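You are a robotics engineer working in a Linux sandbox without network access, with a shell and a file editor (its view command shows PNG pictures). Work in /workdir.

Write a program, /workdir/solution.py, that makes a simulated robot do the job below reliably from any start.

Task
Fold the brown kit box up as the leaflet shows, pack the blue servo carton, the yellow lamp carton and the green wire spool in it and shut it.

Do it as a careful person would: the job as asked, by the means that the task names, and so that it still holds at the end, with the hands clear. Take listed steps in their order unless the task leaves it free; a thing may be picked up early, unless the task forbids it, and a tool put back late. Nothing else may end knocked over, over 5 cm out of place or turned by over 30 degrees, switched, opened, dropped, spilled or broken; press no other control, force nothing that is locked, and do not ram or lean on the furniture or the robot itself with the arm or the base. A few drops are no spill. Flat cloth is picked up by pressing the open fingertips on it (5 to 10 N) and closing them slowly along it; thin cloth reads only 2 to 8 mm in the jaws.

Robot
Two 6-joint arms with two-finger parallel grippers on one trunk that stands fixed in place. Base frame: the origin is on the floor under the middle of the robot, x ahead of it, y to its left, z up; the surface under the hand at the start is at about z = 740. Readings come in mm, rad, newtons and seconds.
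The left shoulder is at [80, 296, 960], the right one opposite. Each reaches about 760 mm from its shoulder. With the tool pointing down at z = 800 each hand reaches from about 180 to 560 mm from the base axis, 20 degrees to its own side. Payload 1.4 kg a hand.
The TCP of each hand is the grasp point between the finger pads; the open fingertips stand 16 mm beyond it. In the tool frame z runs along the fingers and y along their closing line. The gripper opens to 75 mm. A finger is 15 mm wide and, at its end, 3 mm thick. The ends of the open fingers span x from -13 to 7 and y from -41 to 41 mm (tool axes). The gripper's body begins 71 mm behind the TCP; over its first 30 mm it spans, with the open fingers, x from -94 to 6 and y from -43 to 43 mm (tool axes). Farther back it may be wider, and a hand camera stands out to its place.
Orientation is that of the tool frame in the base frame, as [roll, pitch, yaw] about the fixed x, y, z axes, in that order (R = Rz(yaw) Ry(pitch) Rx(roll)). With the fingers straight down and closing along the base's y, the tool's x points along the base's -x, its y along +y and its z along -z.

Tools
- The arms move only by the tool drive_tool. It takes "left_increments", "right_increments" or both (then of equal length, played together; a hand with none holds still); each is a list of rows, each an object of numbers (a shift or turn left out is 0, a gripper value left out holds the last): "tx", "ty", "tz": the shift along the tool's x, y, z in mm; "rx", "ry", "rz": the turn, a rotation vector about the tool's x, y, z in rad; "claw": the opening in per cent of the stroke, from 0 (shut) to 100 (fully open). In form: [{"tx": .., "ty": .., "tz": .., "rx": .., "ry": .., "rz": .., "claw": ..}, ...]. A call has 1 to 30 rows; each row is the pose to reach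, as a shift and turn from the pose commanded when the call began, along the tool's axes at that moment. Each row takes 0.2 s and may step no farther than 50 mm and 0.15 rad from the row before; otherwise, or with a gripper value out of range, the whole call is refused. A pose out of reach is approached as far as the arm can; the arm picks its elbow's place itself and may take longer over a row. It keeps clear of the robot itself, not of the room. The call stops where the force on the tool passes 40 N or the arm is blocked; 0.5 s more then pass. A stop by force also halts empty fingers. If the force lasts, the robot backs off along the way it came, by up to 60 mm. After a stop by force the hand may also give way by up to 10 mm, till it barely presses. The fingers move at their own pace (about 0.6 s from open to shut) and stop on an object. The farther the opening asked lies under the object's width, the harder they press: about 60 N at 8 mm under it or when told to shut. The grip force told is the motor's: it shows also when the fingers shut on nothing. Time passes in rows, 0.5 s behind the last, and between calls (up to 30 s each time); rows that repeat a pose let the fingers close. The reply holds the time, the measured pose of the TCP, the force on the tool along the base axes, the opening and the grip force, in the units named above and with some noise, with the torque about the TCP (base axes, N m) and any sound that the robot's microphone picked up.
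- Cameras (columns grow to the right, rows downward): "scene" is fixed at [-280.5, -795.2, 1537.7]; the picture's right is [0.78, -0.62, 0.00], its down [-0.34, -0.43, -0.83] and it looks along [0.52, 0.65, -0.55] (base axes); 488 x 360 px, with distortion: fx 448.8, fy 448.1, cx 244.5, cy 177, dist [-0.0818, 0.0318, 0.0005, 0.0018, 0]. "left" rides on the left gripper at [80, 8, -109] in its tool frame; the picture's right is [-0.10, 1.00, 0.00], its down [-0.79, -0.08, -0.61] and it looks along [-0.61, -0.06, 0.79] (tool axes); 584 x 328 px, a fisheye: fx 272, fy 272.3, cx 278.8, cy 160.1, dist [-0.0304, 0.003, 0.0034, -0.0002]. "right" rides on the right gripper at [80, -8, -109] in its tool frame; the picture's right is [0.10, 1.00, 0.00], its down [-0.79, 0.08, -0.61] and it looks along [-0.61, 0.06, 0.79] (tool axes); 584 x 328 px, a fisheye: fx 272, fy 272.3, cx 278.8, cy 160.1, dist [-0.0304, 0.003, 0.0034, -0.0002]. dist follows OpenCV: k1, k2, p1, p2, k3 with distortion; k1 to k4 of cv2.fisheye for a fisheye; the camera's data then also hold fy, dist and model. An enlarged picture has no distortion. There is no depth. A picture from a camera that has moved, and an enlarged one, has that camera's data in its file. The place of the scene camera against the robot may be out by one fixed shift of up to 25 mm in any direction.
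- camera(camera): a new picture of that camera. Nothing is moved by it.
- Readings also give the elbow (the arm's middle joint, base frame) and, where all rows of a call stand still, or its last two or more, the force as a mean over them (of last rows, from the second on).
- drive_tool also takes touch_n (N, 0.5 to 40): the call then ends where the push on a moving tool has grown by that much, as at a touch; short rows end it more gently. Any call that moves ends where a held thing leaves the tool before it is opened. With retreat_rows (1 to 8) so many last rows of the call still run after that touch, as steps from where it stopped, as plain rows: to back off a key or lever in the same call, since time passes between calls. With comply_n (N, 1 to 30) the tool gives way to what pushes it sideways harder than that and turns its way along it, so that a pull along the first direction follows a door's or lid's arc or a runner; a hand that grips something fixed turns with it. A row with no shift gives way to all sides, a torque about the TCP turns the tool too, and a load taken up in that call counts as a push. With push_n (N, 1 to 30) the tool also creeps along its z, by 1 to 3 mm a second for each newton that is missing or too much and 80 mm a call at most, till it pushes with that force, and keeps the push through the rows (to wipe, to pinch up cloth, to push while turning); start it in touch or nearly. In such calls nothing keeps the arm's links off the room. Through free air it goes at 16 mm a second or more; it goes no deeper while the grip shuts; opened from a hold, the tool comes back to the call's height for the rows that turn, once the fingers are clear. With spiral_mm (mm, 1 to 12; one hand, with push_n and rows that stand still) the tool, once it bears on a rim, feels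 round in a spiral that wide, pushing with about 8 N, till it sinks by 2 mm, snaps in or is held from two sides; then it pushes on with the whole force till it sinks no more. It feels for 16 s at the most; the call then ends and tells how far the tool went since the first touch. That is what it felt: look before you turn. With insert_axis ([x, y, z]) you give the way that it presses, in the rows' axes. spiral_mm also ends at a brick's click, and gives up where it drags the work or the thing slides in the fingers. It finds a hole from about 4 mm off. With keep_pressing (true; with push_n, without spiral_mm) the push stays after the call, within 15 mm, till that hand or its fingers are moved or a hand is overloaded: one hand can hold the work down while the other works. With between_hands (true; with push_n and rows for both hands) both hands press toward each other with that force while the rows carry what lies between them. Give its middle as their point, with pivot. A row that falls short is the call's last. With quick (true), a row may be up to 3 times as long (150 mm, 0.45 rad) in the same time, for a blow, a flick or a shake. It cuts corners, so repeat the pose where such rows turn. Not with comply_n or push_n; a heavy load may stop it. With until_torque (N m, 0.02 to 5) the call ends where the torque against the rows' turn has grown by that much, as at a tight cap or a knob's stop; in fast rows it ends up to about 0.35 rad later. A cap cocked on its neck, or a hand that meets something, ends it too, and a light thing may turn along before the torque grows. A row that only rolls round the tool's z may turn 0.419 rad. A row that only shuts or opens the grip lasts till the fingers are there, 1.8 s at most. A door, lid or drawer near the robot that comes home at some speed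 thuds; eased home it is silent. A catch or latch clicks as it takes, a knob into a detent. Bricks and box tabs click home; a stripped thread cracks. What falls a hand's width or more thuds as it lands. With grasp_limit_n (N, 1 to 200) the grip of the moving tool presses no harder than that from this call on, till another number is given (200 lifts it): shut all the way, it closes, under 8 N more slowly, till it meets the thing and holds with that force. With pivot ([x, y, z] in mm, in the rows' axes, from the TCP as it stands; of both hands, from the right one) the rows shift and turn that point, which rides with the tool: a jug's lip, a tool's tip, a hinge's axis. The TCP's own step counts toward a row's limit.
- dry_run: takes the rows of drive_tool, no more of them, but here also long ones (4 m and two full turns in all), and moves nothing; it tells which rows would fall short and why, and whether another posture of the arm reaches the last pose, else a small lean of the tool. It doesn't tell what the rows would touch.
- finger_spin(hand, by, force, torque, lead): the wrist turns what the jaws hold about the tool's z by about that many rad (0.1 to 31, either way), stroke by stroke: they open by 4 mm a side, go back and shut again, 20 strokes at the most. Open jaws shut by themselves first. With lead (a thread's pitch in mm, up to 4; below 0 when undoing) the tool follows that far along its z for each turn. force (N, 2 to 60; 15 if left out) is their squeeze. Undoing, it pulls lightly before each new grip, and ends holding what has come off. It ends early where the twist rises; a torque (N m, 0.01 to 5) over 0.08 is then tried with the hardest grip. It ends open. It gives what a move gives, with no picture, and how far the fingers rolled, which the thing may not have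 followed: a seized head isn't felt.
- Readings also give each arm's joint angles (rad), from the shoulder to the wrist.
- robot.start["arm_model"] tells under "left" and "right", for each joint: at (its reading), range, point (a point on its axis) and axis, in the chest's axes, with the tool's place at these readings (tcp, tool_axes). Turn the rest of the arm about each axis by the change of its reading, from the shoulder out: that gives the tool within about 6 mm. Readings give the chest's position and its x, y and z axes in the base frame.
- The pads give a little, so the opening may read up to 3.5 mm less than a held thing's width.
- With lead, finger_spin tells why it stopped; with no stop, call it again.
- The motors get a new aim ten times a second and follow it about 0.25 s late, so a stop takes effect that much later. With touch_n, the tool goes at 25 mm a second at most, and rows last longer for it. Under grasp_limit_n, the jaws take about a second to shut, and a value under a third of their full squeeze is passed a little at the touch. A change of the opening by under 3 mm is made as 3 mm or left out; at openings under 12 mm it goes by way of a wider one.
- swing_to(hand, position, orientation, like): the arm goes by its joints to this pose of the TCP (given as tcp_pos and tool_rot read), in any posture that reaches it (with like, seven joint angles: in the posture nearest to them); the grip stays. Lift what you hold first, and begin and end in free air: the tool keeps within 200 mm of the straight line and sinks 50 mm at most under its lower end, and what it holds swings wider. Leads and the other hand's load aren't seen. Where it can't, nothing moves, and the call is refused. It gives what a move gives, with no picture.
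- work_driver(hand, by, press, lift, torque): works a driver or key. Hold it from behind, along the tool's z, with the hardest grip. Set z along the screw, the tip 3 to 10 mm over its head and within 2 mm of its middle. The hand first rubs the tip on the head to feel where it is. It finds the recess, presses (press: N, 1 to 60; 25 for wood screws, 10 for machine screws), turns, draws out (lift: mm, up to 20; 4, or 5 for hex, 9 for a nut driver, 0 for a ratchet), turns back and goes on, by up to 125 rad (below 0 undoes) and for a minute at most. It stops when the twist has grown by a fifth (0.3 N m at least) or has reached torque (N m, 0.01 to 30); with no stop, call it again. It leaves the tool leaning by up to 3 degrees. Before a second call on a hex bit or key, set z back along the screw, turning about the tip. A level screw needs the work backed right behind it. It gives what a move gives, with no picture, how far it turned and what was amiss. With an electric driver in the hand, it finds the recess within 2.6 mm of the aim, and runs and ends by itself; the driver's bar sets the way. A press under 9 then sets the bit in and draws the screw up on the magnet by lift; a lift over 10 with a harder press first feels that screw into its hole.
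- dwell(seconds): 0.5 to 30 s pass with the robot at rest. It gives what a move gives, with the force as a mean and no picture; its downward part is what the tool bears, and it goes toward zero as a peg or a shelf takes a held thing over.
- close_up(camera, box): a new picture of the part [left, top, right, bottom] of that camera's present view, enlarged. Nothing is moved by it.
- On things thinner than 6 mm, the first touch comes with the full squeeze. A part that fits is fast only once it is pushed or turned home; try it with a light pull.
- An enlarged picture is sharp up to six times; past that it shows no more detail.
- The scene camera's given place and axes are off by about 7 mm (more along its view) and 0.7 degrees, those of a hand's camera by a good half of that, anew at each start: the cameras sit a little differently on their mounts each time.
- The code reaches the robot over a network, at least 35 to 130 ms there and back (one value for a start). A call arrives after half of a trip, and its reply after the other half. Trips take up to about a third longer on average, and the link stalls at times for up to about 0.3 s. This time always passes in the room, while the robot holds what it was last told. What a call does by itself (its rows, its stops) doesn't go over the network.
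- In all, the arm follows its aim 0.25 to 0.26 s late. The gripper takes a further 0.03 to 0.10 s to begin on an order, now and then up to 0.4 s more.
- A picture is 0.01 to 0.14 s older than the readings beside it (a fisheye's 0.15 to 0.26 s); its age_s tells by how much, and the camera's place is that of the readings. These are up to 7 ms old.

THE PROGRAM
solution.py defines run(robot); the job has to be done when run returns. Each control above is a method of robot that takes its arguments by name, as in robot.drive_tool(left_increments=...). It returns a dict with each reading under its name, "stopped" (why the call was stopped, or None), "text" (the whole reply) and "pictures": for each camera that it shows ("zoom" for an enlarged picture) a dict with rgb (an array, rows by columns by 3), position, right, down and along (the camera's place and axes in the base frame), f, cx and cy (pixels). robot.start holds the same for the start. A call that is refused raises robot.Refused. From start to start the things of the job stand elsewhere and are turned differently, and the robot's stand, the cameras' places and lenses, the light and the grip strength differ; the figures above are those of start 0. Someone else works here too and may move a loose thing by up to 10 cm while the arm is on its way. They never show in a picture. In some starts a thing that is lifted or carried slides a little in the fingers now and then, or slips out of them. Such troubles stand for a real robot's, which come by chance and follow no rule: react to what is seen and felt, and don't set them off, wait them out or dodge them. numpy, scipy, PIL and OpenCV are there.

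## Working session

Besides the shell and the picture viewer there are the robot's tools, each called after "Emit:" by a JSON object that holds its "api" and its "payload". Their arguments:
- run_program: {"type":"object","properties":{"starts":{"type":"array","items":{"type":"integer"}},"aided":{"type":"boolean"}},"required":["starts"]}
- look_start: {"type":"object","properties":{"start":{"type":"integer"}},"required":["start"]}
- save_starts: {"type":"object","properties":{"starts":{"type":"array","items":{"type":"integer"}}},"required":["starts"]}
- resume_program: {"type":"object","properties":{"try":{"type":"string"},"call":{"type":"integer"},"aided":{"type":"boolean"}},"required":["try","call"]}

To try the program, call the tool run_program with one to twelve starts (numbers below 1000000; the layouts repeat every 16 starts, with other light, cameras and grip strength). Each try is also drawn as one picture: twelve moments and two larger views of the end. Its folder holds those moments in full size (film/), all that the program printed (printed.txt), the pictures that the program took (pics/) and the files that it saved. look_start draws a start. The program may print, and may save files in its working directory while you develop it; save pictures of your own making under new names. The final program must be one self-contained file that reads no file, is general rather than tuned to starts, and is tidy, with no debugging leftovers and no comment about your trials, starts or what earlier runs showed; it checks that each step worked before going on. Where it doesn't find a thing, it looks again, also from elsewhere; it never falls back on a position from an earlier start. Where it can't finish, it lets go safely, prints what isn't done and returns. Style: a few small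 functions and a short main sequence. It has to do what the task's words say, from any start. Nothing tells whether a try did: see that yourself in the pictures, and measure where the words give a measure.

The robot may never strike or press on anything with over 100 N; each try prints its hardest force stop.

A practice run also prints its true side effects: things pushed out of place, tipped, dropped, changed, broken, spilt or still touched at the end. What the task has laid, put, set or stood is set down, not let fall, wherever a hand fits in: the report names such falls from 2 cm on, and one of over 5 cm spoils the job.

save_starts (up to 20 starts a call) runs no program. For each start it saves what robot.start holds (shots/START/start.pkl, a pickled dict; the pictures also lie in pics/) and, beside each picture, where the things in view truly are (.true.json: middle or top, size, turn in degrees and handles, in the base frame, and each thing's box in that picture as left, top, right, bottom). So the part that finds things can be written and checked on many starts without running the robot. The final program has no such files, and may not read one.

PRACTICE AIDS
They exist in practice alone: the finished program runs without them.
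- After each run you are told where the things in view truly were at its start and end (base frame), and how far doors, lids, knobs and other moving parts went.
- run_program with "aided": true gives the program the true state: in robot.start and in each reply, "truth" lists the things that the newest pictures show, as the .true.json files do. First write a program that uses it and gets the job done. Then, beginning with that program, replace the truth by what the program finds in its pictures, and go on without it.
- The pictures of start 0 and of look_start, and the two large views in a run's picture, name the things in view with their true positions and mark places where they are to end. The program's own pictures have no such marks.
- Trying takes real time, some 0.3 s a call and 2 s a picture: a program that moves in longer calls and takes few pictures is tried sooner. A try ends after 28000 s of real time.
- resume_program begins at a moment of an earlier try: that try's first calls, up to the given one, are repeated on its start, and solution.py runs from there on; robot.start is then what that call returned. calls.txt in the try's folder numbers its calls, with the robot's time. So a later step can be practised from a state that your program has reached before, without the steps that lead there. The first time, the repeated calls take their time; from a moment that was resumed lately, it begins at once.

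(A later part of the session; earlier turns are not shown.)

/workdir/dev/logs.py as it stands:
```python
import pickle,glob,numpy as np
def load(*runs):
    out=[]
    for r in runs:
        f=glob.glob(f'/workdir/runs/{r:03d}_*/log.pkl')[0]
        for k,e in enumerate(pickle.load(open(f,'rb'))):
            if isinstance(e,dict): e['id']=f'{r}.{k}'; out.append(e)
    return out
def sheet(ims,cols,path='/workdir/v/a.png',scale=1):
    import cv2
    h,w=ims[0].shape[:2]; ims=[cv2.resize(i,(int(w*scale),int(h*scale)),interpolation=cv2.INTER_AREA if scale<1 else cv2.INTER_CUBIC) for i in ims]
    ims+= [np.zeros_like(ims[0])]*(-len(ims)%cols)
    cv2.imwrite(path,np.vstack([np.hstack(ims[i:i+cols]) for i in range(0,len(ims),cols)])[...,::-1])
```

```bash
cd /workdir/dev; cat p4_hand.py p5_survey.py
```

```text
# ---------------------------------------------------------------- the hands

FURNITURE = {"table": Block(np.eye(4), (-2000, -2000, 0), (2000, 2000, TABLE_Z)),
             "shelf": Block(np.eye(4), (-200, -445, 805), (162, 445, 885)),
             "left post": Block(np.eye(4), (10, 250, 885), (115, 350, 1000)),
             "right post": Block(np.eye(4), (10, -350, 885), (115, -250, 1000))}


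class Trouble(Exception):
    """A move did not work, or cannot be done as things stand."""


class Stage(NamedTuple):
    """A moment in a hand's work: the box's state, the tool's pose or a choice of poses, its opening and its push."""
    box: Box
    pose: np.ndarray
    width: float = 0
    force: np.ndarray = np.zeros(3)


class Work(NamedTuple):
    """A choice of paths for a hand: their stages for a given box, what the fingers may touch, and each path's cost."""
    stages_for: Callable
    touched: list
    cost: np.ndarray

    def path(self, box, n):
        return [stage._replace(pose=stage.pose[n]) for stage in self.stages_for(box)]


def linger(rows, count):
    return rows + rows[-1:] * count


class Hand:
    """One arm. Poses are true poses in the base frame; the readings' errors are calibrated out."""

    STIFFNESS = np.array([80.0, 80.0, 80.0, 10.0, 10.0, 10.0])
    FLEX = np.array([0, 0.0005, 0.002, 0.008, 0.008, 0])
    FRICTION = np.array([0.003, 0.006, 0.004, 0.003, 0.003, 0.004])
    MOST_YIELD = 0.29

    def __init__(self, rig, side):
        start = rig.robot.start
        self.rig, self.side, self.nominal, self.chain = rig, side, Chain(start, side), Chain(start, side)
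        self.lead, self.load = np.zeros((2, 6))
        self.command = self.reading()
        self.goal, self.width, self.unsure = self.pose(), self.opening(), True
        self.mount = inv(self.reading()) @ camera_pose(start["pictures"][side])
        self.lens = start["pictures"][side]
        self.grey = table_grey(self.lens["rgb"])

    @property
    def other(self):
        return self.rig.hands[self.side == "left"]

    def pointing(self, position, tilt, roll):
        """The pose in which the fingers point down and, by the tilt, away from the arm's base."""
        away = np.asarray(position)[..., :2] - self.chain.base
        heading = np.degrees(np.arctan2(away[..., 1], away[..., 0]))
        return frame(position, rot(Z, heading) @ rot(Y, 180 - tilt) @ rot(Z, roll))

    def reading(self):
        rotation = Rotation.from_euler("xyz", self.rig.reply[self.side + "_tool_rot"])
        return frame(self.rig.reply[self.side + "_tcp_pos"], rotation.as_matrix())

    def opening(self):
        return self.rig.reply[self.side + "_gripper_width"]

    def balls(self, pose=None):
        return self.chain.balls(self.goal if pose is None else pose, self.width)

    def torque(self):
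        """What the joints press with, from how far they trail their command."""
        lag = self.nominal.solve(self.command)[0] - self.nominal.solve(self.reading())[0]
        return self.STIFFNESS * (lag - np.clip(lag, -0.008, 0.008))

    def pose(self, reading=None):
        """The true pose now, or for an earlier reading in free air."""
        reading, torque = (self.reading(), self.torque()) if reading is None else (reading, 0)
        q = self.nominal.solve(reading)[0]
        return self.chain.pose(q + self.FLEX * (self.chain.gravity(q) - torque)) @ inv(self.nominal.pose(q)) @ reading

    def command_for(self, pose):
        q = self.chain.solve(pose)[0]
        aim = q - self.FLEX * (self.chain.gravity(q) - self.load) + self.lead + self.load / self.STIFFNESS
        return self.nominal.pose(aim) @ inv(self.chain.pose(q)) @ pose

    def plan(self, pose, width=None, force=(0, 0, 0), point=(0, 0, TIP_Z), step=20.0):
        """Commands and openings that lead to a pose in which the tool's point presses with a force.

        Each joint is led by what its friction holds it back, and by what it yields under the force."""
        width = self.width if width is None else width
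        q, end = self.chain.solve(self.goal)[0], self.chain.solve(pose)[0]
        J = self.chain.jacobian(end)
        load = J.T @ np.r_[force, np.cross(pose[:3, :3] @ point, force)] / 1000
        load /= max(1, norm(J[3:] @ (load / self.STIFFNESS)) / self.MOST_YIELD)
        d, give = log6(inv(self.goal) @ pose), J @ ((load - self.load) / self.STIFFNESS)
        count = int(max((norm(d[:3]) + norm(give[:3])) / step, (norm(d[3:]) + norm(give[3:])) / min(0.125, step * 0.008),
                        abs(width - self.width) / 40)) + 1
        start, rows = (self.goal, self.load, self.width), []
        for k in np.arange(1, count + 1) / count:
            self.goal = start[0] @ exp6(d * k)
            self.load, self.width = start[1] + k * (load - start[1]), start[2] + k * (width - start[2])
            last, q = q, self.chain.solve(self.goal)[0]
            self.lead = np.clip(self.lead + 2 * (q - last), -self.FRICTION, self.FRICTION)
            rows.append((self.command_for(self.goal), self.width))
        return rows

    def increments(self, rows):
        steps = [[*log6(inv(self.command) @ command), np.clip(width / 0.75, 0, 100)] for command, width in rows]
        self.command = rows[-1][0]
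        return {self.side + "_increments": [dict(zip(("tx", "ty", "tz", "rx", "ry", "rz", "claw"), map(float, s))) for s in steps]}

    def drive(self, rows, grip=200, others=()):
        """Play the rows, along with those of the other hand; False where the robot stopped them."""
        count = max(len(rows), len(others))
        jobs = [(hand, own + own[-1:] * (count - len(own))) for hand, own in ((self, rows), (self.other, others)) if own]
        for k in range(0, count, 30):
            call = {key: value for hand, own in jobs for key, value in hand.increments(own[k:k + 30]).items()}
            self.rig.ask("drive_tool", **call, grasp_limit_n=grip)
            cut = [hand for hand, _ in jobs if self.rig.reply["stopped"] or f"{hand.side} hand out of reach" in self.rig.reply["text"]]
            for hand in cut:
                hand.command, hand.load, hand.unsure = hand.reading(), np.zeros(6), True
                hand.goal = hand.pose()
            if cut:
                return False
        return True

    def shortfall(self, point):
        """The force that would take the tool's point the rest of the way to its goal."""
        J = self.chain.jacobian(self.chain.solve(self.goal)[0])
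        J = J[:3] + np.cross(J[3:].T, self.goal[:3, :3] @ point).T
        return np.linalg.solve(J / self.STIFFNESS @ J.T / 1000, apply(self.goal, point) - apply(self.pose(), point))

    def move(self, *poses, grip=200, **how):
        return self.drive([row for pose in poses for row in self.plan(pose, **how)], grip)

    def swing(self, pose):
        """Go through free air by the joints; this also makes the commanded pose known."""
        self.goal, self.unsure, (self.lead, self.load) = pose, False, np.zeros((2, 6))
        self.command = self.command_for(pose)
        self.rig.ask("swing_to", hand=self.side, position=self.command[:3, 3].tolist(),
                     orientation=Rotation.from_matrix(self.command[:3, :3]).as_euler("xyz").tolist())

    def clearance(self, poses, width, box, touched=()):
        """Least distance to the box and the other things; the fingers may touch the named ones."""
        balls, blocks = self.chain.balls(poses, width)[..., :-Chain.UPPER_BALLS, :], {**box.blocks(), **self.rig.things}
        near = distances(blocks.values(), balls[..., :3])
        near[..., :Chain.FINGER_BALLS, [name in touched for name in blocks]] = np.inf
        return (near.min(-1) - balls[..., 3]).min(-1)

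    def shortlist(self, stages, touched, cost, least=-np.inf, margin=6):
        """The paths through the stages that this arm can follow, best first, and their ease: 1 is easy, 0 is at a limit.

        Their ease less their cost is above the least."""
        q, room = self.chain.solve(np.stack([stage.pose for stage in stages], 1))
        ease = np.minimum(np.minimum(room / 0.3, (2.55 - q[..., 2]) / 0.4).min(-1), 1)
        ease[abs(np.diff(q, axis=1)).max((1, 2)) > 2] = 0
        order = np.argsort(cost - ease + self.rig.random.uniform(0, 0.1, len(ease)))
        floor = np.maximum(0, least + cost)
        order, found = order[(ease > floor)[order]], np.zeros(0, int)
        while len(order) and len(found) < 150:
            some, order = order[:200], order[200:]
            for box, poses, width, force in stages:
                if not len(some):
                    break
                ease[some] = np.minimum(ease[some], self.clearance(poses[some], width, box, touched) / margin)
                some = some[(ease > floor)[some] & ((force[2] > -8) | (self.rig.inland(poses[some, :3, 3]) > 45))]
            found = np.r_[found, some]
        found = found[np.argsort((cost - ease)[found])]
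        return found, ease[found]

    def route(self, pose, width):
        """Poses along a way by the joints that keeps clear of everything; two bends in it are tried here and there."""
        start, end = self.chain.solve(self.goal)[0], self.chain.solve(pose)[0]
        avoid, random = self.other.balls(), self.rig.random
        bends, best = np.linspace(start, end, 5)[[1, 3]], (np.inf, None)
        for trial in range(300):
            tried = bends + (trial > 0) * random.normal(0, random.choice((0.05, 0.15, 0.35)), (2, 6)) * random.permutation((trial % 2, 1))[:, None]
            stops = [start, *np.clip(tried, self.chain.low + 0.08, self.chain.high - 0.08), end]
            T = np.concatenate([[self.goal], *map(self.chain.sweep, stops, stops[1:])])
            free = np.minimum(self.clearance(T, width, self.rig.box), gap(self.chain.balls(T, width), avoid) - 20)
            steps = np.arange(len(T))
            lack = np.minimum(25, np.minimum(free[0] + 2 * steps, free[-1] + 2 * steps[::-1]) - 4) - free
            if lack.clip(0).sum() + len(T) / 2 < best[0]:
                bends, best = tried, (lack.clip(0).sum() + len(T) / 2, lack.max(), [*T[1:-1], pose])
            if best[1] <= 0:
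                break
        return best[2] if best[1] < 15 else None

    def travel(self, pose, width=None, first=False):
        """Go to a pose by a free way. An idle other hand makes room for that, unless this one has to go first."""
        for step in (37, 37, 20, 10):
            width = self.width if width is None else width
            way = self.route(pose, width)
            if way is None and not first and not self.other.load.any():
                self.other.park(True)
            elif way and self.move(*way, width=width, step=step):
                return self.swing(pose) if self.unsure else None
        raise Trouble(f"no free way for the {self.side} hand")

    def park(self, first=False):
        homes = self.pointing(np.array([(250, 400, 1000), (250, 320, 1010), (270, 240, 1020)]) * (1, -self.chain.sign, 1), 0, 0)
        home = homes[self.clearance(homes, 75, self.rig.box).clip(max=35).argmax()]
        if norm(log6(inv(self.goal) @ home)) > 1:
            self.travel(home, first=first)

    def let_go(self):
        """If the hand is at something, open it a little and draw it back along its fingers."""
        self.command, self.load, self.unsure = self.reading(), np.zeros(6), True
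        self.goal, self.width = self.pose(), self.opening()
        if self.clearance(self.goal, self.width, self.rig.box) < 8:
            self.drive(linger(self.plan(self.goal, min(self.width + 20, 75)), 2))
            self.move(frame(20 * Z) @ self.goal @ frame(-45 * Z))

    def sight(self, pose):
        return Sight(self.lens, pose @ self.mount, np.vstack([self.balls(pose), self.other.balls()]))

    def view(self):
        self.rig.ask("dwell", seconds=0.5)
        picture, pose = self.rig.robot.camera(camera=self.side)["pictures"][self.side], self.pose()
        return View(picture, pose @ self.mount, np.vstack([self.balls(pose), self.other.balls()]), self.grey)


class Rig:
    """The robot, its last readings, and what is known of the box, the table and the things on it."""

    def __init__(self, robot):
        self.robot, self.reply, self.random = robot, robot.start, np.random.default_rng(0)
        self.box, self.doubt, self.locked = Box(np.eye(4)), dict.fromkeys(CREASES, 0.0), {}
        self.things, self.edge, self.clicks = dict(FURNITURE), np.eye(4), 0
        self.hands = [Hand(self, "left"), Hand(self, "right")]

    def ask(self, control, **arguments):
        self.reply = getattr(self.robot, control)(**arguments)
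        self.clicks += self.reply["text"].count("click")

    def inland(self, points):
        """How far beyond the table's near edge the points lie."""
        return apply(inv(self.edge), points)[..., 0]


# ---------------------------------------------------------------- surveying the table

# Points on the leaflet's sheet, across and up from the middle of its foot: its brown drawings, and paper between them.
LEAFLET_LEAN = frame(rotation=rot(X, 62))
DRAWINGS = [(u, v, 0) for u in (-150, -50, 51, 152) for v in (222, 140)] + [(u, 52, 0) for u in (-150, -24, 128)]
PAPER = [(u, v, 0) for u in (-150, -100, -50, 0, 50, 100, 150) for v in (182, 97)] + [(u, 52, 0) for u in (-91, 45, 75, 185)] + [
    (u, v, 0) for u in (-201, 201) for v in (30, 170, 250)] + [(u, 270, 0) for u in (60, 110, 160)]
ITEMS = {"blue servo carton": (60, 42, 22), "yellow lamp carton": (70, 36, 20), "green wire spool": (46, 46, 22)}
CELLS = np.stack([*np.mgrid[100:900:8, -720:720:8], np.full((100, 180), TABLE_Z)], -1)
MIDDLE = level(450, 0, 0, TABLE_Z)


def seek(rig, name, find, views):
    """What a function finds in the views; where it finds nothing, the hands look where it last was, then all over the table."""
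    for attempt, hand in enumerate(rig.hands * 7):
        found = find(views)
        if found is not None:
            return found
        if name in rig.things and attempt < 4:
            poses, _ = viewpoints(hand, rig.things[name].pose[None, :3, 3], 230, 380, 30)
        else:
            poses, _ = viewpoints(hand, apply(MIDDLE, rig.random.uniform((-150, -350, 0), (200, 350, 0), (1, 3))), 330, 520, 40)
        poses = poses[(poses[:, 2, 3] > 1030) | ("leaflet" in rig.things)]
        if len(poses):
            hand.travel(poses[(poses @ hand.mount)[:20, 2, 2].argmin()], 75)
            views.append(hand.view())
    raise Trouble(f"the {name} is nowhere to be seen")


def find_leaflet(rig, views, around, spread):
    points, weights = apply(LEAFLET_LEAN, DRAWINGS + PAPER), np.r_[[1.0] * len(DRAWINGS), [-len(DRAWINGS) / len(PAPER)] * len(PAPER)]
    pose = seek(rig, "leaflet", lambda views: locate(rig, views, points, weights, around, spread), views)
    rig.things["leaflet"] = Block(pose @ LEAFLET_LEAN, (-213, 0, -100), (213, 300, 3))
    return pose


def coloured_rims(name):
    """Points round the lower and upper rim of an item's coloured part, in a frame under its middle."""
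    length, width, height = ITEMS[name]
    rim = 0.83 * rot(Z, np.arange(0, 360, 15)) @ X if "spool" in name else np.c_[(*grid((-1, 1), (-1, 1)), [0] * 4)]
    return np.vstack([rim * (length / 2, width / 2, 0) + z * Z for z in (1, height)])


def whole_patch(view, colour, point):
    """The pixels of a colour round a point; None if they are few, or cut off by an arm or the picture's rim."""
    _, labels = cv2.connectedComponents(cv2.dilate(view.colours[colour].astype(np.uint8), np.ones((5, 5), np.uint8)))
    near = view.read(labels, point + np.c_[(*grid(*[np.arange(-36, 37, 3)] * 2), np.zeros(625))])
    patch = np.isin(labels, np.flatnonzero(np.bincount(near, near > 0) > 20))
    if (patch & view.colours[colour]).sum() < 60 or not view.clear[patch].all():
        return None
    return np.argwhere(patch & view.colours[colour])[:, ::-1]


def find_item(rig, name, views):
    """An item's pose, from how far its patch of colour reaches in all directions; None where the views do not show it."""
    colour, rims, cells = name.split()[0], coloured_rims(name), CELLS + 12 * Z
    votes = sum(view.read(view.colours[colour], cells) for view in views) / (sum(view.shows(cells) for view in views) + 0.2 * len(views))
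    ways, votes = (rot(Z, np.arange(0, 360, 15)) @ X)[:, :2].T, cv2.blur(votes, (7, 7))
    for _ in range(3):
        spot = cells.reshape(-1, 3)[votes.argmax()]
        votes[norm(cells - spot, axis=-1) < 90] = 0
        patches = [(norm(view.camera[:3, 3] - spot) / view.picture["f"], view, (patch @ ways).max(0))
                   for view in views for patch in [whole_patch(view, colour, spot)] if patch is not None]

        def misfit(poses):
            return np.mean([size * abs((view.pixels(apply(poses, rims)) @ ways).max(-2) - reach).mean(-1)
                            for size, view, reach in sorted(patches, key=lambda patch: patch[0])[:2]], 0)

        if patches:
            pose = search(rig, lambda poses: -misfit(poses), level(*spot[:2], 0, TABLE_Z + CARD / 2), (30, 30, 90), 1000)
            print('item', name, len(patches), where(pose), misfit(pose).round(1))
            if misfit(pose) < 4.5:
                return pose
    return None


def note_item(rig, name, pose):
    length, width, height = ITEMS[name]
    rig.things[name] = Block(pose, (-length / 2, -width / 2, 0), (length / 2, width / 2, height))


def table_edge(rig, views):
    """A frame on the table's near edge, with x across the table, from where the views show the dark floor."""
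    cells = CELLS[::2, 30:-30:2].reshape(-1, 3)
    votes = np.sign(sum(view.read(2.0 * np.any(list(view.colours.values()), 0) - 1, cells) for view in views))
    return search(rig, lambda poses: (apply(inv(poses), cells)[..., 0] > 0) @ votes, level(250, 0, 0, TABLE_Z), (350, 0, 80), 600)


def far_apart(hand, count):
    """Poses with a good view of the blank, in postures that differ as much as they can."""
    box = hand.rig.box
    poses, q = viewpoints(hand, apply(box.pose, surface(box, 40)), 220, 340, 55)
    told = np.array([np.linalg.slogdet(information(hand.sight(pose), box)[-6:, -6:] + np.eye(6) / 100)[1] for pose in poses[:200]])
    good = np.argsort(-told)[:max(count, len(told) // 3)]
    chosen = list(good[:1])
    while len(chosen) < min(count, len(good)):
        chosen.append(good[norm(q[good, None] - q[chosen], axis=-1).min(1).argmax()])
    return poses[sorted(chosen, key=lambda n: q[n, 5])]


def shoot_blank(hand):
    """Views of the blank from several postures, each with the arm's reading; the camera's mount is fitted on the way."""
    shots, share = [], 0
    hand.other.park()
    for pose in far_apart(hand, 7):
        hand.travel(pose, 75)
        shots.append((hand, hand.reading(), hand.view()))
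        log_view(hand, shots[-1][2], None)
        if share < 0.74:
            fingers = hand.rig.robot.close_up(camera=hand.side, box=[170, 90, 380, 300])["pictures"]["zoom"]
            hand.mount, share = max((hand.mount, share), fit_mount(fingers, hand.mount, hand.opening()), key=lambda fit: fit[1])
    return shots


def fit_blank(view, pose, loose):
    """Fit the flat blank near a pose, and the camera, to a view; None if that fails."""
    fit = None if pose is None else fit_box(view, Box(pose), np.r_[loose[:3], [0.01] * len(CREASES), loose[3:]])
    return fit if fit and fit.beats(70, 2) else None


def adjust(rig, sightings):
    """Fit the arms' errors and the blank's pose to the cameras' poses as seen from the blank; gives each view's misfit."""
    def residual(x):
        for hand, own in zip(rig.hands, x[4:].reshape(2, 9)):
            hand.chain.correct(np.radians(own[:6]), own[6:], x[3])
        blank, errors = rig.box.pose @ level(*x[:3]), []
        for hand, reading, fit in sightings:
            off = log6(inv(fit.camera) @ fit.box.pose @ inv(blank) @ hand.pose(reading) @ hand.mount)
            doubt = np.linalg.cholesky(fit.covariance[-6:, -6:] + np.diag(np.square(CAMERA_DOUBT)))
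            errors.append(np.linalg.solve(doubt, np.r_[off[:3], np.degrees(off[3:])]))
        return np.ravel(errors)

    spread = np.r_[60, 60, 20, 1, [0.3, 0.3, 0.3, 3, 3, 3, 3, 3, 3] * 2]
    x = 0 * spread
    for scale in (15, 5, 2.5):
        x = robust_fit(residual, x, spread, scale, 3, 1)[0]
    misfits = norm(residual(x * spread).reshape(-1, 6), axis=1)
    rig.box = rig.box.at(rig.box.pose @ level(*(x * spread)[:3]))
    print('adjust', len(sightings), where(rig.box.pose), (x * spread)[3:], misfits)
    return misfits


def learn_offsets(rig, shots):
    """Calibrate both arms from their shots; True if enough of these then agree."""
    for slack in (1, 0.4):
        sightings = []
        for hand, reading, view in shots:
            view.camera = hand.pose(reading) @ hand.mount
            pose = locate_box(rig, [view], rig.box, (120, 120, 30)) if slack == 1 else rig.box.pose
            fit = fit_blank(view, pose, np.r_[0.01, 0.01, 0.01, slack * np.array([25, 25, 25, 5, 5, 5])])
            sightings += [(hand, reading, fit)] * bool(fit)
        misfits = adjust(rig, sightings) if sightings else []
    agreeing = [hand for (hand, *_), misfit in zip(sightings, misfits) if misfit < 6]
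    return all(agreeing.count(hand) >= 5 for hand in rig.hands)


def calibrate(rig):
    """Learn the readings' errors from views of the flat blank; gives these views."""
    for _ in range(3):
        shots = [shot for hand in rig.hands for shot in shoot_blank(hand)]
        agreed = learn_offsets(rig, shots)
        for hand in rig.hands:
            hand.goal = hand.pose()
        if agreed:
            return [view for *_, view in shots]
    raise Trouble("the hands cannot be calibrated")


def survey(rig):
    """Find the blank and the leaflet, calibrate the arms, and find the table's edge and the items."""
    picture = rig.robot.start["pictures"]["scene"]
    scene = View(picture, camera_pose(picture), np.vstack([hand.balls() for hand in rig.hands]), table_grey(picture["rgb"]))
    views = [scene, *(hand.view() for hand in rig.hands)]
    rig.box = Box(seek(rig, "box", lambda views: locate_box(rig, views, Box(MIDDLE), (300, 400, 180)), views))
    fit = fit_blank(scene, locate_box(rig, [scene], rig.box, (120, 120, 30)), (20, 20, 2, 12, 12, 12, 0.7, 0.7, 0.7))
    if fit:
        rig.box, scene.camera = fit.box, fit.camera
    leaflet = find_leaflet(rig, [scene], MIDDLE @ level(100, 0, 0), (450, 650, 180))
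    print('first', leaflet[:2, 3], yaw_of(leaflet).round(), rig.box.pose[:2, 3], yaw_of(rig.box.pose).round())
    views = calibrate(rig)
    leaflet = find_leaflet(rig, views, leaflet, (130, 130, 20))
    print('leaflet', leaflet[:2, 3], yaw_of(leaflet).round())
    for name in ITEMS:
        note_item(rig, name, seek(rig, name, lambda views: find_item(rig, name, views), views))
    rig.edge = table_edge(rig, views)
```

```bash
cd /workdir/dev; cat dv.sh; for s in 0 10; do echo "=== $s"; ./dv.sh 068 $s "MARK wings" | cut -c1-200 | head -70; done
```

```text
#!/bin/sh
# dv.sh RUN START [from-pattern] : condensed dev log
f=$(ls -d /workdir/runs/$1_start$2)/dev.txt
sed -n "/${3:-MARK surveyed}/,/${4:-NEVER}/p" $f | sed -E 's/^ +//; s/\. \[[^]]*\] \[[^]]*\] lag(\[[^]]*\]) \[[^]]*\]/L/; s/\. \[[^]]*\] \[[^]]*\] lag(\[[^]]*\]) \[[^]]*\]/L\1/; s/ +/ /g; s/-0\.?([] ])/0\1/g; s/\[ /[/g; s/ \]/]/g; s/ way None//; s/\| true/T/' | awk '{ if ($0 ~ /^(L\[|\. |along|hold|work)/) printf " ;%s",$0; else printf "\n%s",$0 }' | cut -c1-420
=== 0

MARK wings 1209.0 (423,-25,128) fw90 wt90 iw90 bw38 l15 lf57 rs90 rfe90 rbe92 rlw84 ls90 lfe90 lbe89 llw87
plan (423,-25,128) -inf None way [[410.0, -20.0, 175.0]]
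SLIDE [-13. 5. 47.] right side left 0.96
see95 l t1220 125/50 (424,-25,127) T (426,-29,127) wt82 iw98 lf104 | amiss rlw ;. pinched right side [11.5 -2.5 -1.3] [-0.07, -0.04, -1.0] w2 wt82 iw98 lf104 ;. carried w2 wt82 iw98 lf104
see96 l t1234 155/35 (403,-18,175) rlw87 T (406,-21,174) wt82 iw98 lf104 | amiss l
plan (403,-18,175) -0.1 right
TRANSFER blue servo carton -1.58 left ([0.26, -0.06, -0.96], '(430,-52,97)')
see97 nothing
item blue servo carton 1 (380,302,332) 0.7 ;. grasped ([386.0, 298.0, 751.0], 152.0, 0) w43 wt82 iw98 ;. set ([385.0, 297.0, 751.0], 151.0, 0) w43 wt82 iw98
see98 nothing
item blue servo carton 1 (429,-60,282) 0.6
TRANSFER yellow lamp carton -0.1 left ([0.25, -0.05, -0.97], '(360,-37,123)')
see99 nothing
item yellow lamp carton 1 (523,271,15) 0.6 ;. grasped ([528.0, 266.0, 750.0], -165.0, 0) wt82 iw98
see100 nothing
item yellow lamp carton 1 (497,288,18) 2.7
TRANSFER yellow lamp carton 0.04 left ([0.21, -0.08, -0.97], '(358,-41,119)')
see101 nothing
item yellow lamp carton 1 (497,288,20) 2.9 ;. grasped ([496.0, 285.0, 758.0], -160.0, 90) w19 wt82 iw98
see102 nothing
item yellow lamp carton 1 (498,287,10) 3.0
TRANSFER yellow lamp carton -0.26 left ([0.13, 0.16, -0.98], '(358,-40,116)')
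see103 nothing
item yellow lamp carton 1 (498,288,14) 3.0 ;. grasped ([497.0, 283.0, 758.0], -163.0, 90) w19 wt82 iw98
see104 nothing
item yellow lamp carton 1 (498,292,19) 3.2
TRANSFER yellow lamp carton -0.3 left ([0.26, 0.04, -0.96], '(357,-43,122)')
see105 nothing
item yellow lamp carton 1 (497,293,14) 2.8 ;. grasped ([497.0, 288.0, 758.0], -165.0, 90) w19 wt82 iw98
see106 nothing
item yellow lamp carton 1 (500,296,5) 2.8
TRANSFER yellow lamp carton -0.07 left ([0.2, -0.02, -0.98], '(359,-40,115)')
see107 nothing
item yellow lamp carton 1 (497,296,1) 2.6 ;. grasped ([497.0, 291.0, 758.0], -174.0, 90) w20 wt82 iw98
see108 nothing
item yellow lamp carton 1 (499,296,345) 2.7
TRANSFER yellow lamp carton 0.18 left ([0.3, 0.01, -0.95], '(360,-38,122)')
see109 nothing
item yellow lamp carton 1 (498,298,349) 2.7 ;. grasped ([498.0, 292.0, 758.0], 172.0, 90) w19 wt82 iw98
see110 nothing
item yellow lamp carton 1 (499,301,347) 2.7
TRANSFER yellow lamp carton -0.02 left ([0.23, -0.04, -0.97], '(357,-41,112)')
see111 nothing
item yellow lamp carton 1 (498,301,348) 2.4 ;. grasped ([498.0, 296.0, 758.0], 172.0, 90) w19 wt82 iw98
see112 nothing
item yellow lamp carton 1 (501,302,341) 2.5
TROUBLE packing the yellow lamp carton
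MARK end 1369.3 (403,-18,175) fw90 wt90 iw90 bw37 l15 lf57 rs90 rfe90 rbe95 rlw87 ls90 lfe90 lbe91 llw86
=== 10

MARK wings 1269.0 (414,-28,107) fw90 wt90 iw90 bw39 l26 lf56 rs90 rfe90 rbe92 rlw86 ls90 lfe90 lbe92 llw85
plan (414,-28,107) -inf None way [[410.0, -20.0, 175.0]]
SLIDE [-4. 8. 68.] right side right 0.02
see97 r t1280 72/5 (414,-28,108) T (417,-27,108)  ;. pinched right side [22.9 -52.5 -1.9] [-0.06, -0.31, -0.95] w2  ;. carried w2 
see98 r t1293 77/8 (410,-19,174) T (410,-19,175) 
plan (410,-19,174) 0.62 right
TRANSFER blue servo carton -0.81 left ([0.35, -0.07, -0.94], '(447,-53,110)')
see99 nothing
item blue servo carton 1 (509,310,51) 0.7 ;. grasped ([511.0, 313.0, 751.0], -129.0, 0) w42  ;. set ([510.0, 314.0, 751.0], -130.0, 0) w42 
see100 nothing
item blue servo carton 1 (451,-62,290) 0.5
TRANSFER yellow lamp carton 0.02 left ([0.52, -0.07, -0.85], '(367,-41,132)')
see101 nothing
item yellow lamp carton 1 (602,152,346) 0.5
TRANSFER yellow lamp carton -0.07 left ([0.49, 0.05, -0.87], '(366,-45,138)')
see102 nothing
item yellow lamp carton 1 (602,153,346) 0.4
TRANSFER yellow lamp carton 0.02 left ([0.56, 0.02, -0.83], '(367,-44,144)')
see103 nothing
item yellow lamp carton 1 (602,152,345) 0.4
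TRANSFER yellow lamp carton 0.08 left ([0.55, 0.05, -0.84], '(370,-41,135)')
see104 nothing
item yellow lamp carton 1 (602,152,347) 0.5
TRANSFER yellow lamp carton -0.06 left ([0.59, 0.05, -0.8], '(368,-44,136)')
see105 nothing
item yellow lamp carton 1 (603,153,345) 0.4
TRANSFER yellow lamp carton -0.04 left ([0.55, 0.04, -0.83], '(371,-45,143)')
see106 nothing
item yellow lamp carton 1 (603,153,346) 0.6
TRANSFER yellow lamp carton 0.13 left ([0.49, -0.01, -0.87], '(370,-40,138)')
see107 nothing
item yellow lamp carton 1 (601,154,345) 0.5
TROUBLE packing the yellow lamp carton
MARK end 1415.4 (410,-19,174) fw90 wt90 iw90 bw39 l26 lf56 rs90 rfe90 rbe92 rlw86 ls90 lfe90 lbe92 llw85
```

```bash
cd /workdir/dev; for s in 9 1 7 11 15 5; do echo "=== $s"; ./dv.sh 068 $s "TRANSFER" | grep -v nothing | cut -c1-170 | head -32; done; ls ../runs/068_start10 ../runs/068_start10/pics | tail -22; grep -c . ../runs/068_start10/calls.txt; tail -30 ../runs/068_start10/calls.txt | cut -c1-200
```

```text
=== 9

TRANSFER green wire spool 0.48 left ([0.42, -0.1, -0.9], '(479,438,150)')
item green wire spool 1 (591,181,45) 0.3 ;. grasped ([596.0, 184.0, 751.0], -4.0, 0) w45  ;. set ([596.0, 183.0, 751.0], -4.0, 0) w45 
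item green wire spool 1 (483,432,280) 0.2
plan (403,-27,142) -inf None
TRANSFER blue servo carton 0.54 left ([0.01, 0.0, -1.0], '(477,314,207)')
item blue servo carton 1 (458,296,50) 0.6 ;. grasped ([461.0, 300.0, 751.0], 50.0, 0) w41  ;. set ([459.0, 302.0, 751.0], 52.0, 0) w41 
item blue servo carton 1 (478,316,27) 0.7
plan (403,-27,142) -inf None
TROUBLE the work is out of reach
see37 r t396 116/33 (402,-27,142) rfe-8 T (405,-23,142) 
PUSH left side 147
plan (402,-27,142) -inf None
TROUBLE the work is out of reach
see38 l t410 214/55 (402,-25,142) bw8 l-7 rfe-11 rlw-14 llw-13 T (405,-23,142) bw0 l0 rlw0 llw0 | amiss l
TURN left side
plan (402,-25,142) 0.56 right
see39 r t420 109/7 (401,-24,142) T (405,-23,142) bw0 rlw0 llw0  ;. pinched left side [25.4 -32.2 0.2] [0.5, -0.5, -0.71] w2 bw0 rlw0 ls54 llw0 ;. carried w2 bw0 rlw0 ls55
see40 r t438 203/40 (402,-23,142) l-7 rlw-11 T (404,-19,142) bw0 l0 rlw0 llw0 | amiss bw
PUSH left side 147
plan (402,-23,142) -0.17 right
see41 l t452 85/9 (402,-23,141) T (404,-19,142) bw0 l0 rlw0 llw0  ;hold left [44.4 8.2 4.8] [-0.09, -0.14, -0.99]
see42 r t460 95/8 (402,-20,142) T (404,-19,142) bw0 l0 rlw0 llw0  ;work right [[0.75, -0.43, 0.5], [0.43, -0.25, -0.87], [-139.3, 3.57, 28.05]]
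L bw0 l0 rlw0 llw0
L bw0 l0 rlw0 llw0
L bw0 l0 rlw0 ls74 llw0
L bw0 l0 rlw0 ls74 llw0
L bw0 l0 rlw0 ls109 llw0
L bw0 l0 rlw0 ls136 lfe-2 lbe-2 llw0
L bw0 l0 rlw0 ls144 lfe-19 lbe-19 llw0 ;. held bw0 l0 rlw0 ls147 lfe-29 lbe-29 llw0
see43 r t485 146/58 (406,-23,141) bw4 rlw-3 T (404,-18,142) l0 ls86 lfe-13 lbe-13 llw0 | amiss lbe
see44 r t496 122/72 (407,-24,141) lfe-6 lbe-12 T (404,-18,142) bw0 l0 ls86 lfe-13 llw0 | amiss iw bw ls
=== 1

TRANSFER blue servo carton -0.58 left ([0.46, -0.01, -0.89], '(444,-51,107)')
item blue servo carton 1 (516,223,287) 0.3
TRANSFER blue servo carton -0.46 left ([0.43, -0.04, -0.9], '(445,-52,118)')
item blue servo carton 1 (516,224,287) 0.5
TRANSFER blue servo carton -0.94 left ([0.27, -0.02, -0.96], '(444,-51,111)')
item blue servo carton 1 (516,225,287) 0.5 ;. grasped ([516.0, 226.0, 751.0], -73.0, 0) w41  ;. set ([515.0, 225.0, 751.0], -73.0, 0) w41 
item blue servo carton 1 (446,-58,291) 0.4
TRANSFER yellow lamp carton -2.23 left ([-0.02, 0.19, -0.98], '(365,-37,98)')
item yellow lamp carton 1 (592,301,88) 0.9 ;. grasped ([592.0, 302.0, 750.0], 87.0, 0) 
item yellow lamp carton 1 (600,351,90) 0.6
TRANSFER yellow lamp carton -inf left False
TRANSFER yellow lamp carton -1.03 left ([0.43, -0.29, -0.85], '(440,227,63)')
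item yellow lamp carton 1 (598,350,270) 0.7 ;. grasped ([599.0, 352.0, 750.0], 89.0, 0) w38  ;. set ([598.0, 354.0, 750.0], 79.0, 0) w38 
item yellow lamp carton 1 (440,234,64) 0.5
TRANSFER yellow lamp carton -0.02 left ([0.27, -0.02, -0.96], '(366,-43,116)')
item yellow lamp carton 1 (440,232,64) 0.5 ;. grasped ([440.0, 235.0, 750.0], 63.0, 0) w35  ;. set ([439.0, 236.0, 750.0], 61.0, 0) w35 
item yellow lamp carton 1 (367,-48,298) 0.7
TRANSFER green wire spool -0.81 left ([0.7, -0.12, -0.7], '(396,-2,183)')
item green wire spool 1 (705,171,251) 0.3
TRANSFER green wire spool -0.83 left ([-0.09, 0.71, -0.7], '(394,-0,182)')
item green wire spool 1 (704,172,292) 0.4
TRANSFER green wire spool -0.83 left ([0.33, 0.63, -0.7], '(395,4,188)')
item green wire spool 1 (704,172,270) 0.2
TRANSFER green wire spool -0.95 left ([0.16, 0.69, -0.7], '(398,8,199)')
item green wire spool 1 (706,172,31) 1.8
TRANSFER green wire spool -1.05 left ([0.54, -0.46, -0.7], '(398,-0,168)')
item green wire spool 1 (704,171,33) 0.6
TRANSFER green wire spool -0.83 left ([0.53, -0.48, -0.7], '(392,3,197)')
item green wire spool 1 (708,172,1) 1.5
TRANSFER green wire spool -1.06 left ([0.69, -0.14, -0.71], '(395,-2,186)')
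item green wire spool 1 (704,172,344) 0.2
=== 7

TRANSFER blue servo carton -0.92 left ([0.21, -0.04, -0.98], '(436,-48,200)')
item blue servo carton 1 (520,280,18) 0.8 ;. grasped ([525.0, 281.0, 751.0], -162.0, 0) w43 lf32 ;. set ([524.0, 283.0, 751.0], -164.0, 0) w43 lf32
item blue servo carton 1 (445,-44,16) 0.5
TRANSFER yellow lamp carton -0.34 left ([-0.34, -0.05, -0.94], '(363,-31,128)')
item yellow lamp carton 1 (548,187,279) 0.5
TRANSFER yellow lamp carton -0.41 left ([0.35, 0.08, -0.93], '(366,-36,135)')
item yellow lamp carton 1 (548,188,279) 0.4
TRANSFER yellow lamp carton -0.19 left ([0.25, 0.15, -0.96], '(364,-37,132)')
item yellow lamp carton 1 (548,189,98) 0.8 ;. grasped ([551.0, 189.0, 750.0], -81.0, 0) w37 lf32 ;. set ([549.0, 189.0, 750.0], -82.0, 0) w37 lf32
item yellow lamp carton 1 (365,-42,313) 1.0
TRANSFER green wire spool -0.69 left ([0.7, -0.09, -0.71], '(384,4,198)')
item green wire spool 1 (696,154,309) 0.4
TRANSFER green wire spool -0.77 left ([0.51, 0.5, -0.7], '(404,12,83)')
item green wire spool 1 (696,154,359) 0.3
TRANSFER green wire spool -0.39 left ([0.71, -0.12, -0.7], '(382,11,208)')
item green wire spool 1 (694,151,326) 0.2
TRANSFER green wire spool -0.75 left ([0.68, 0.13, -0.72], '(386,13,213)')
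item green wire spool 1 (696,154,333) 0.6
TRANSFER green wire spool -0.63 left ([0.68, 0.19, -0.71], '(381,7,201)')
item green wire spool 1 (696,154,262) 0.4
TRANSFER green wire spool -0.48 left ([0.04, 0.71, -0.7], '(393,5,184)')
item green wire spool 1 (695,154,33) 0.2
TRANSFER green wire spool -0.62 left ([0.58, -0.4, -0.71], '(386,7,191)')
item green wire spool 1 (699,153,69) 1.2
TROUBLE packing the green wire spool
MARK end 1368.1 (405,-16,175) fw90 wt90 iw90 bw40 l23 lf147 rs90 rfe90 rbe96 rlw86 ls90 lfe90 lbe90 llw85
=== 11

TRANSFER blue servo carton -0.61 left ([-0.3, -0.04, -0.95], '(447,-54,112)')
item blue servo carton 1 (433,181,281) 0.7 ;. grasped ([437.0, 182.0, 751.0], 101.0, 0) w42  ;. set ([435.0, 182.0, 752.0], 100.0, 0) w41 
item blue servo carton 1 (448,-59,293) 0.7
TRANSFER yellow lamp carton 0.35 left ([0.4, 0.01, -0.91], '(368,-44,138)')
item yellow lamp carton 1 (546,288,95) 0.6
TRANSFER yellow lamp carton -0.09 left ([-0.33, -0.05, -0.94], '(372,-46,142)')
item yellow lamp carton 1 (546,288,95) 0.8
TRANSFER yellow lamp carton 0.03 left ([-0.35, -0.07, -0.94], '(364,-45,131)')
item yellow lamp carton 1 (544,290,274) 0.5
TRANSFER yellow lamp carton 0.09 left ([0.26, 0.08, -0.96], '(366,-42,135)')
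item yellow lamp carton 1 (545,292,95) 1.0 ;. grasped ([548.0, 289.0, 750.0], 94.0, 0) w36  ;. set ([545.0, 289.0, 750.0], 92.0, 0) w36 
item yellow lamp carton 1 (368,-45,315) 0.8
TRANSFER green wire spool -0.06 left ([0.07, 0.71, -0.71], '(387,4,198)')
item green wire spool 1 (690,227,288) 0.3
TRANSFER green wire spool -0.11 left ([0.29, 0.64, -0.71], '(409,3,82)')
item green wire spool 1 (694,225,278) 0.5
TRANSFER green wire spool -0.14 left ([0.04, 0.7, -0.72], '(397,5,197)')
item green wire spool 1 (690,226,353) 0.2
TRANSFER green wire spool 0.07 left ([0.7, 0.01, -0.72], '(394,6,203)')
item green wire spool 1 (693,225,71) 0.4
TRANSFER green wire spool -0.05 left ([0.19, -0.69, -0.69], '(387,5,208)')
item green wire spool 1 (693,226,318) 0.5
TRANSFER green wire spool -0.09 left ([0.55, 0.46, -0.7], '(393,7,208)')
item green wire spool 1 (692,225,61) 1.2
TRANSFER green wire spool 0.12 left ([0.31, -0.64, -0.7], '(388,6,198)')
item green wire spool 1 (691,226,314) 1.0
TROUBLE packing the green wire spool
MARK end 1997.2 (408,-19,175) fw90 wt90 iw90 bw37 l19 lf57 rs90 rfe90 rbe91 rlw85 ls90 lfe90 lbe94 llw87
=== 15

TRANSFER blue servo carton -2.85 left ([0.63, 0.38, -0.68], '(448,-46,91)')
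item blue servo carton 1 (696,234,295) 0.4
TRANSFER blue servo carton -2.99 left ([0.47, 0.47, -0.75], '(448,-46,98)')
item blue servo carton 1 (695,234,296) 0.8
TRANSFER blue servo carton -3.0 left ([0.52, 0.42, -0.75], '(447,-48,93)')
item blue servo carton 1 (697,234,295) 0.4
TRANSFER blue servo carton -2.68 left ([0.63, 0.34, -0.7], '(443,-47,95)')
item blue servo carton 1 (697,235,296) 0.4
TRANSFER blue servo carton -3.13 left ([0.63, 0.35, -0.69], '(440,-43,106)')
item blue servo carton 1 (696,233,296) 0.4
TRANSFER blue servo carton -2.97 left ([0.62, 0.28, -0.73], '(446,-49,85)')
item blue servo carton 1 (695,235,296) 0.6
TRANSFER blue servo carton -3.14 left ([0.54, 0.41, -0.73], '(446,-50,83)')
item blue servo carton 1 (696,234,295) 0.6
TROUBLE packing the blue servo carton
MARK end 1324.9 (409,-17,174) fw90 wt90 iw90 bw38 l24 lf52 rs90 rfe90 rbe93 rlw84 ls90 lfe90 lbe89 llw81
=== 5

TRANSFER blue servo carton -1.3 left ([0.06, -0.16, -0.99], '(448,-39,57)')
item blue servo carton 1 (324,202,318) 0.7 ;. grasped ([328.0, 202.0, 751.0], 138.0, 0) w43 rbe94 ;. set ([328.0, 202.0, 751.0], 138.0, 0) w43 rbe94
item blue servo carton 1 (445,-43,58) 1.1
TRANSFER yellow lamp carton -0.01 left ([0.11, 0.06, -0.99], '(379,-52,184)')
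item yellow lamp carton 1 (432,219,332) 0.9 ;. grasped ([437.0, 217.0, 750.0], 152.0, 0) w36 rbe94 ;. set ([438.0, 219.0, 750.0], 152.0, 0) w35 rbe94
item yellow lamp carton 1 (389,-52,3) 3.7
TRANSFER green wire spool 0.65 left ([-0.01, -0.34, -0.94], '(405,9,118)')
item green wire spool 1 (547,125,316) 0.2 ;. grasped ([551.0, 123.0, 751.0], -78.0, 0) w45 rbe94 ;. set ([552.0, 123.0, 751.0], -78.0, 0) w45 rbe94
item green wire spool 1 (407,2,55) 0.7
MARK packed 1506.3 (406,-11,175) fw90 wt90 iw90 bw34 l19 lf56 rs90 rfe90 rbe97 rlw87 ls90 lfe90 lbe92 llw85
SHUT
plan (406,-11,175) 0.26 right
see125 l t1510 150/59 (406,-12,175) T (409,-11,175) rbe94 | amiss l ;hold left [6.1 -78.4 49.4] [-0.0, 0.5, -0.87]
see126 r t1518 41/1 (404,-10,175) T (409,-11,175) rbe94  ;work right [[1.0, -0.0, 0.0], [-0.0, -0.85, -0.53], [1.0, 169.99, 54.57]]
L w10 rbe94
L w20 bw64 l23 rbe94
L w36 bw90 l35 rbe94
L w39 bw91 l41 rbe94
L w39 bw91 l46 rbe94
L w39 bw91 l53 rbe94
see127 l t1530 119/3 (405,-13,175) l53 T (410,-9,175) rbe94 
L w46 rbe94
L w43 l63 rbe94
L w39 l65 lf70 rbe94
L w36 l69 lf83 rbe94
L w30 l72 lf95 rbe94
L w30 l74 lf95 rbe94
L w30 l75 lf92 rbe94
L w30 bw87 l78 lf91 rbe94
L w30 bw87 l78 lf91 rbe94
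L w36 bw87 l79 lf90 rbe94
680_left.json
680_left.png
683_left.json
683_left.png
686_left.json
686_left.png
690_left.json
690_left.png
693_left.json
693_left.png
696_left.json
696_left.png
699_left.json
699_left.png
702_left.json
702_left.png
705_left.json
705_left.png
708_left.json
708_left.png
711_left.json
711_left.png
654
625 1360.6 s dwell
626 1360.7 s camera
627 1364.8 s drive_tool
628 1365.9 s dwell
629 1366.0 s camera
630 1370.4 s drive_tool
631 1371.5 s dwell
632 1371.6 s camera
633 1376.3 s drive_tool
634 1377.4 s dwell
635 1377.5 s camera
636 1382.3 s drive_tool
637 1383.4 s dwell
638 1383.5 s camera
639 1388.8 s drive_tool
640 1389.9 s dwell
641 1390.0 s camera
642 1395.0 s drive_tool
643 1396.1 s dwell
644 1396.2 s camera
645 1400.9 s drive_tool
646 1402.0 s dwell
647 1402.1 s camera
648 1407.2 s drive_tool
649 1408.3 s dwell
650 1408.4 s camera
651 1413.0 s drive_tool
652 1414.1 s dwell
653 1414.2 s camera
654 1415.4 s dwell
```

```bash
cd /workdir/dev; cat vw.py | head -40; cat > t40.py <<'E'
import pickle,sys,cv2,numpy as np
def ims(run,idx):
    L=pickle.load(open(f'/workdir/runs/{run}/log.pkl','rb'))
    out=[]
    for i in idx:
        e=L[i]; im=cv2.imdecode(e['pic']['rgb'],1)[...,::-1].copy()
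        cv2.putText(im,f'{run} {i}',(5,20),0,.6,(0,0,255),2); out.append(im)
    return out
if __name__=='__main__':
    I=[]
    for a in sys.argv[1:]:
        r,i=a.split(':'); I+=ims(r,[int(k) for k in i.split(',')])
    while len(I)%2: I.append(I[0]*0)
    cv2.imwrite('/workdir/v/a.png',np.vstack([np.hstack(I[k:k+2]) for k in range(0,len(I),2)]))
E
python t40.py 068_start0:99,100 068_start10:101,100; grep -n "see\|TRANSFER" ../runs/068_start1/dev.txt | tail -32 | head -14 | cut -c1-100
```

```text
from fake import *
from logs import sheet
import glob
globals().update({k:v for k,v in vars(S).items() if not k.startswith('__') and k!='print'})
def entries(run):
    L=pickle.load(open(glob.glob(f'/workdir/runs/{run}/log.pkl')[0],'rb'))
    for k,e in enumerate(L): e['pic']['rgb']=cv2.imdecode(e['pic']['rgb'],1); e['id']=f'{run}.{k}'
    return L
def view_of(e,camera=None): return View(e['pic'],e['pose']@e['mount'] if camera is None else camera,np.vstack(e['balls']),e['grey'])
def draw(v,box,camera=None,tag='',s=1):
    v=copy(v); v.camera=v.camera if camera is None else camera; im=v.picture['rgb'].copy(); im[v.clear==0]=im[v.clear==0]*.6+(40,0,0); im=cv2.resize(im,None,fx=s,fy=s,interpolation=cv2.INTER_CUBIC)
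    _,p,a,size,card,J=visible_edges(v,box); o=edge_offsets(v,p,a,size,card,2+0*size)
    for u,ok,c in zip(v.pixels(p),abs(o)<1.2*edge_noise(size,card),card): cv2.circle(im,tuple(int(t) for t in (u+.5)*s),1,((0,255,255) if c else (0,255,0)) if ok else (255,0,0),-1)
    cv2.putText(im,tag,(5,20),0,.6,(255,255,0),2); return im
if __name__=='__main__':
    ims=[]
    for a in sys.argv[1:]:
        run,ks=a.split(':'); L=entries(run)
        for k in ks.split(','):
            e=L[int(k)]; f=e['fit']; ims.append(draw(view_of(e),Box(*(f[:2] if f else e['true'])),f[2] if f else None,e['id']))
    sheet(ims,min(2,len(ims)),scale=1.2)
424:    see109 r t1438 82/27 (410,-20,174)  | true (409,-18,174)  | amiss iw
426:TRANSFER blue servo carton -0.58 left ([0.46, -0.01, -0.89], '(444,-51,107)')
427:    see110 nothing
429:TRANSFER blue servo carton -0.46 left ([0.43, -0.04, -0.9], '(445,-52,118)')
430:    see111 nothing
432:TRANSFER blue servo carton -0.94 left ([0.27, -0.02, -0.96], '(444,-51,111)')
433:    see112 nothing
437:    see113 nothing
439:TRANSFER yellow lamp carton -2.23 left ([-0.02, 0.19, -0.98], '(365,-37,98)')
440:    see114 nothing
443:    see115 nothing
445:TRANSFER yellow lamp carton -inf left False
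446:TRANSFER yellow lamp carton -1.03 left ([0.43, -0.29, -0.85], '(440,227,63)')
447:    see116 nothing
```

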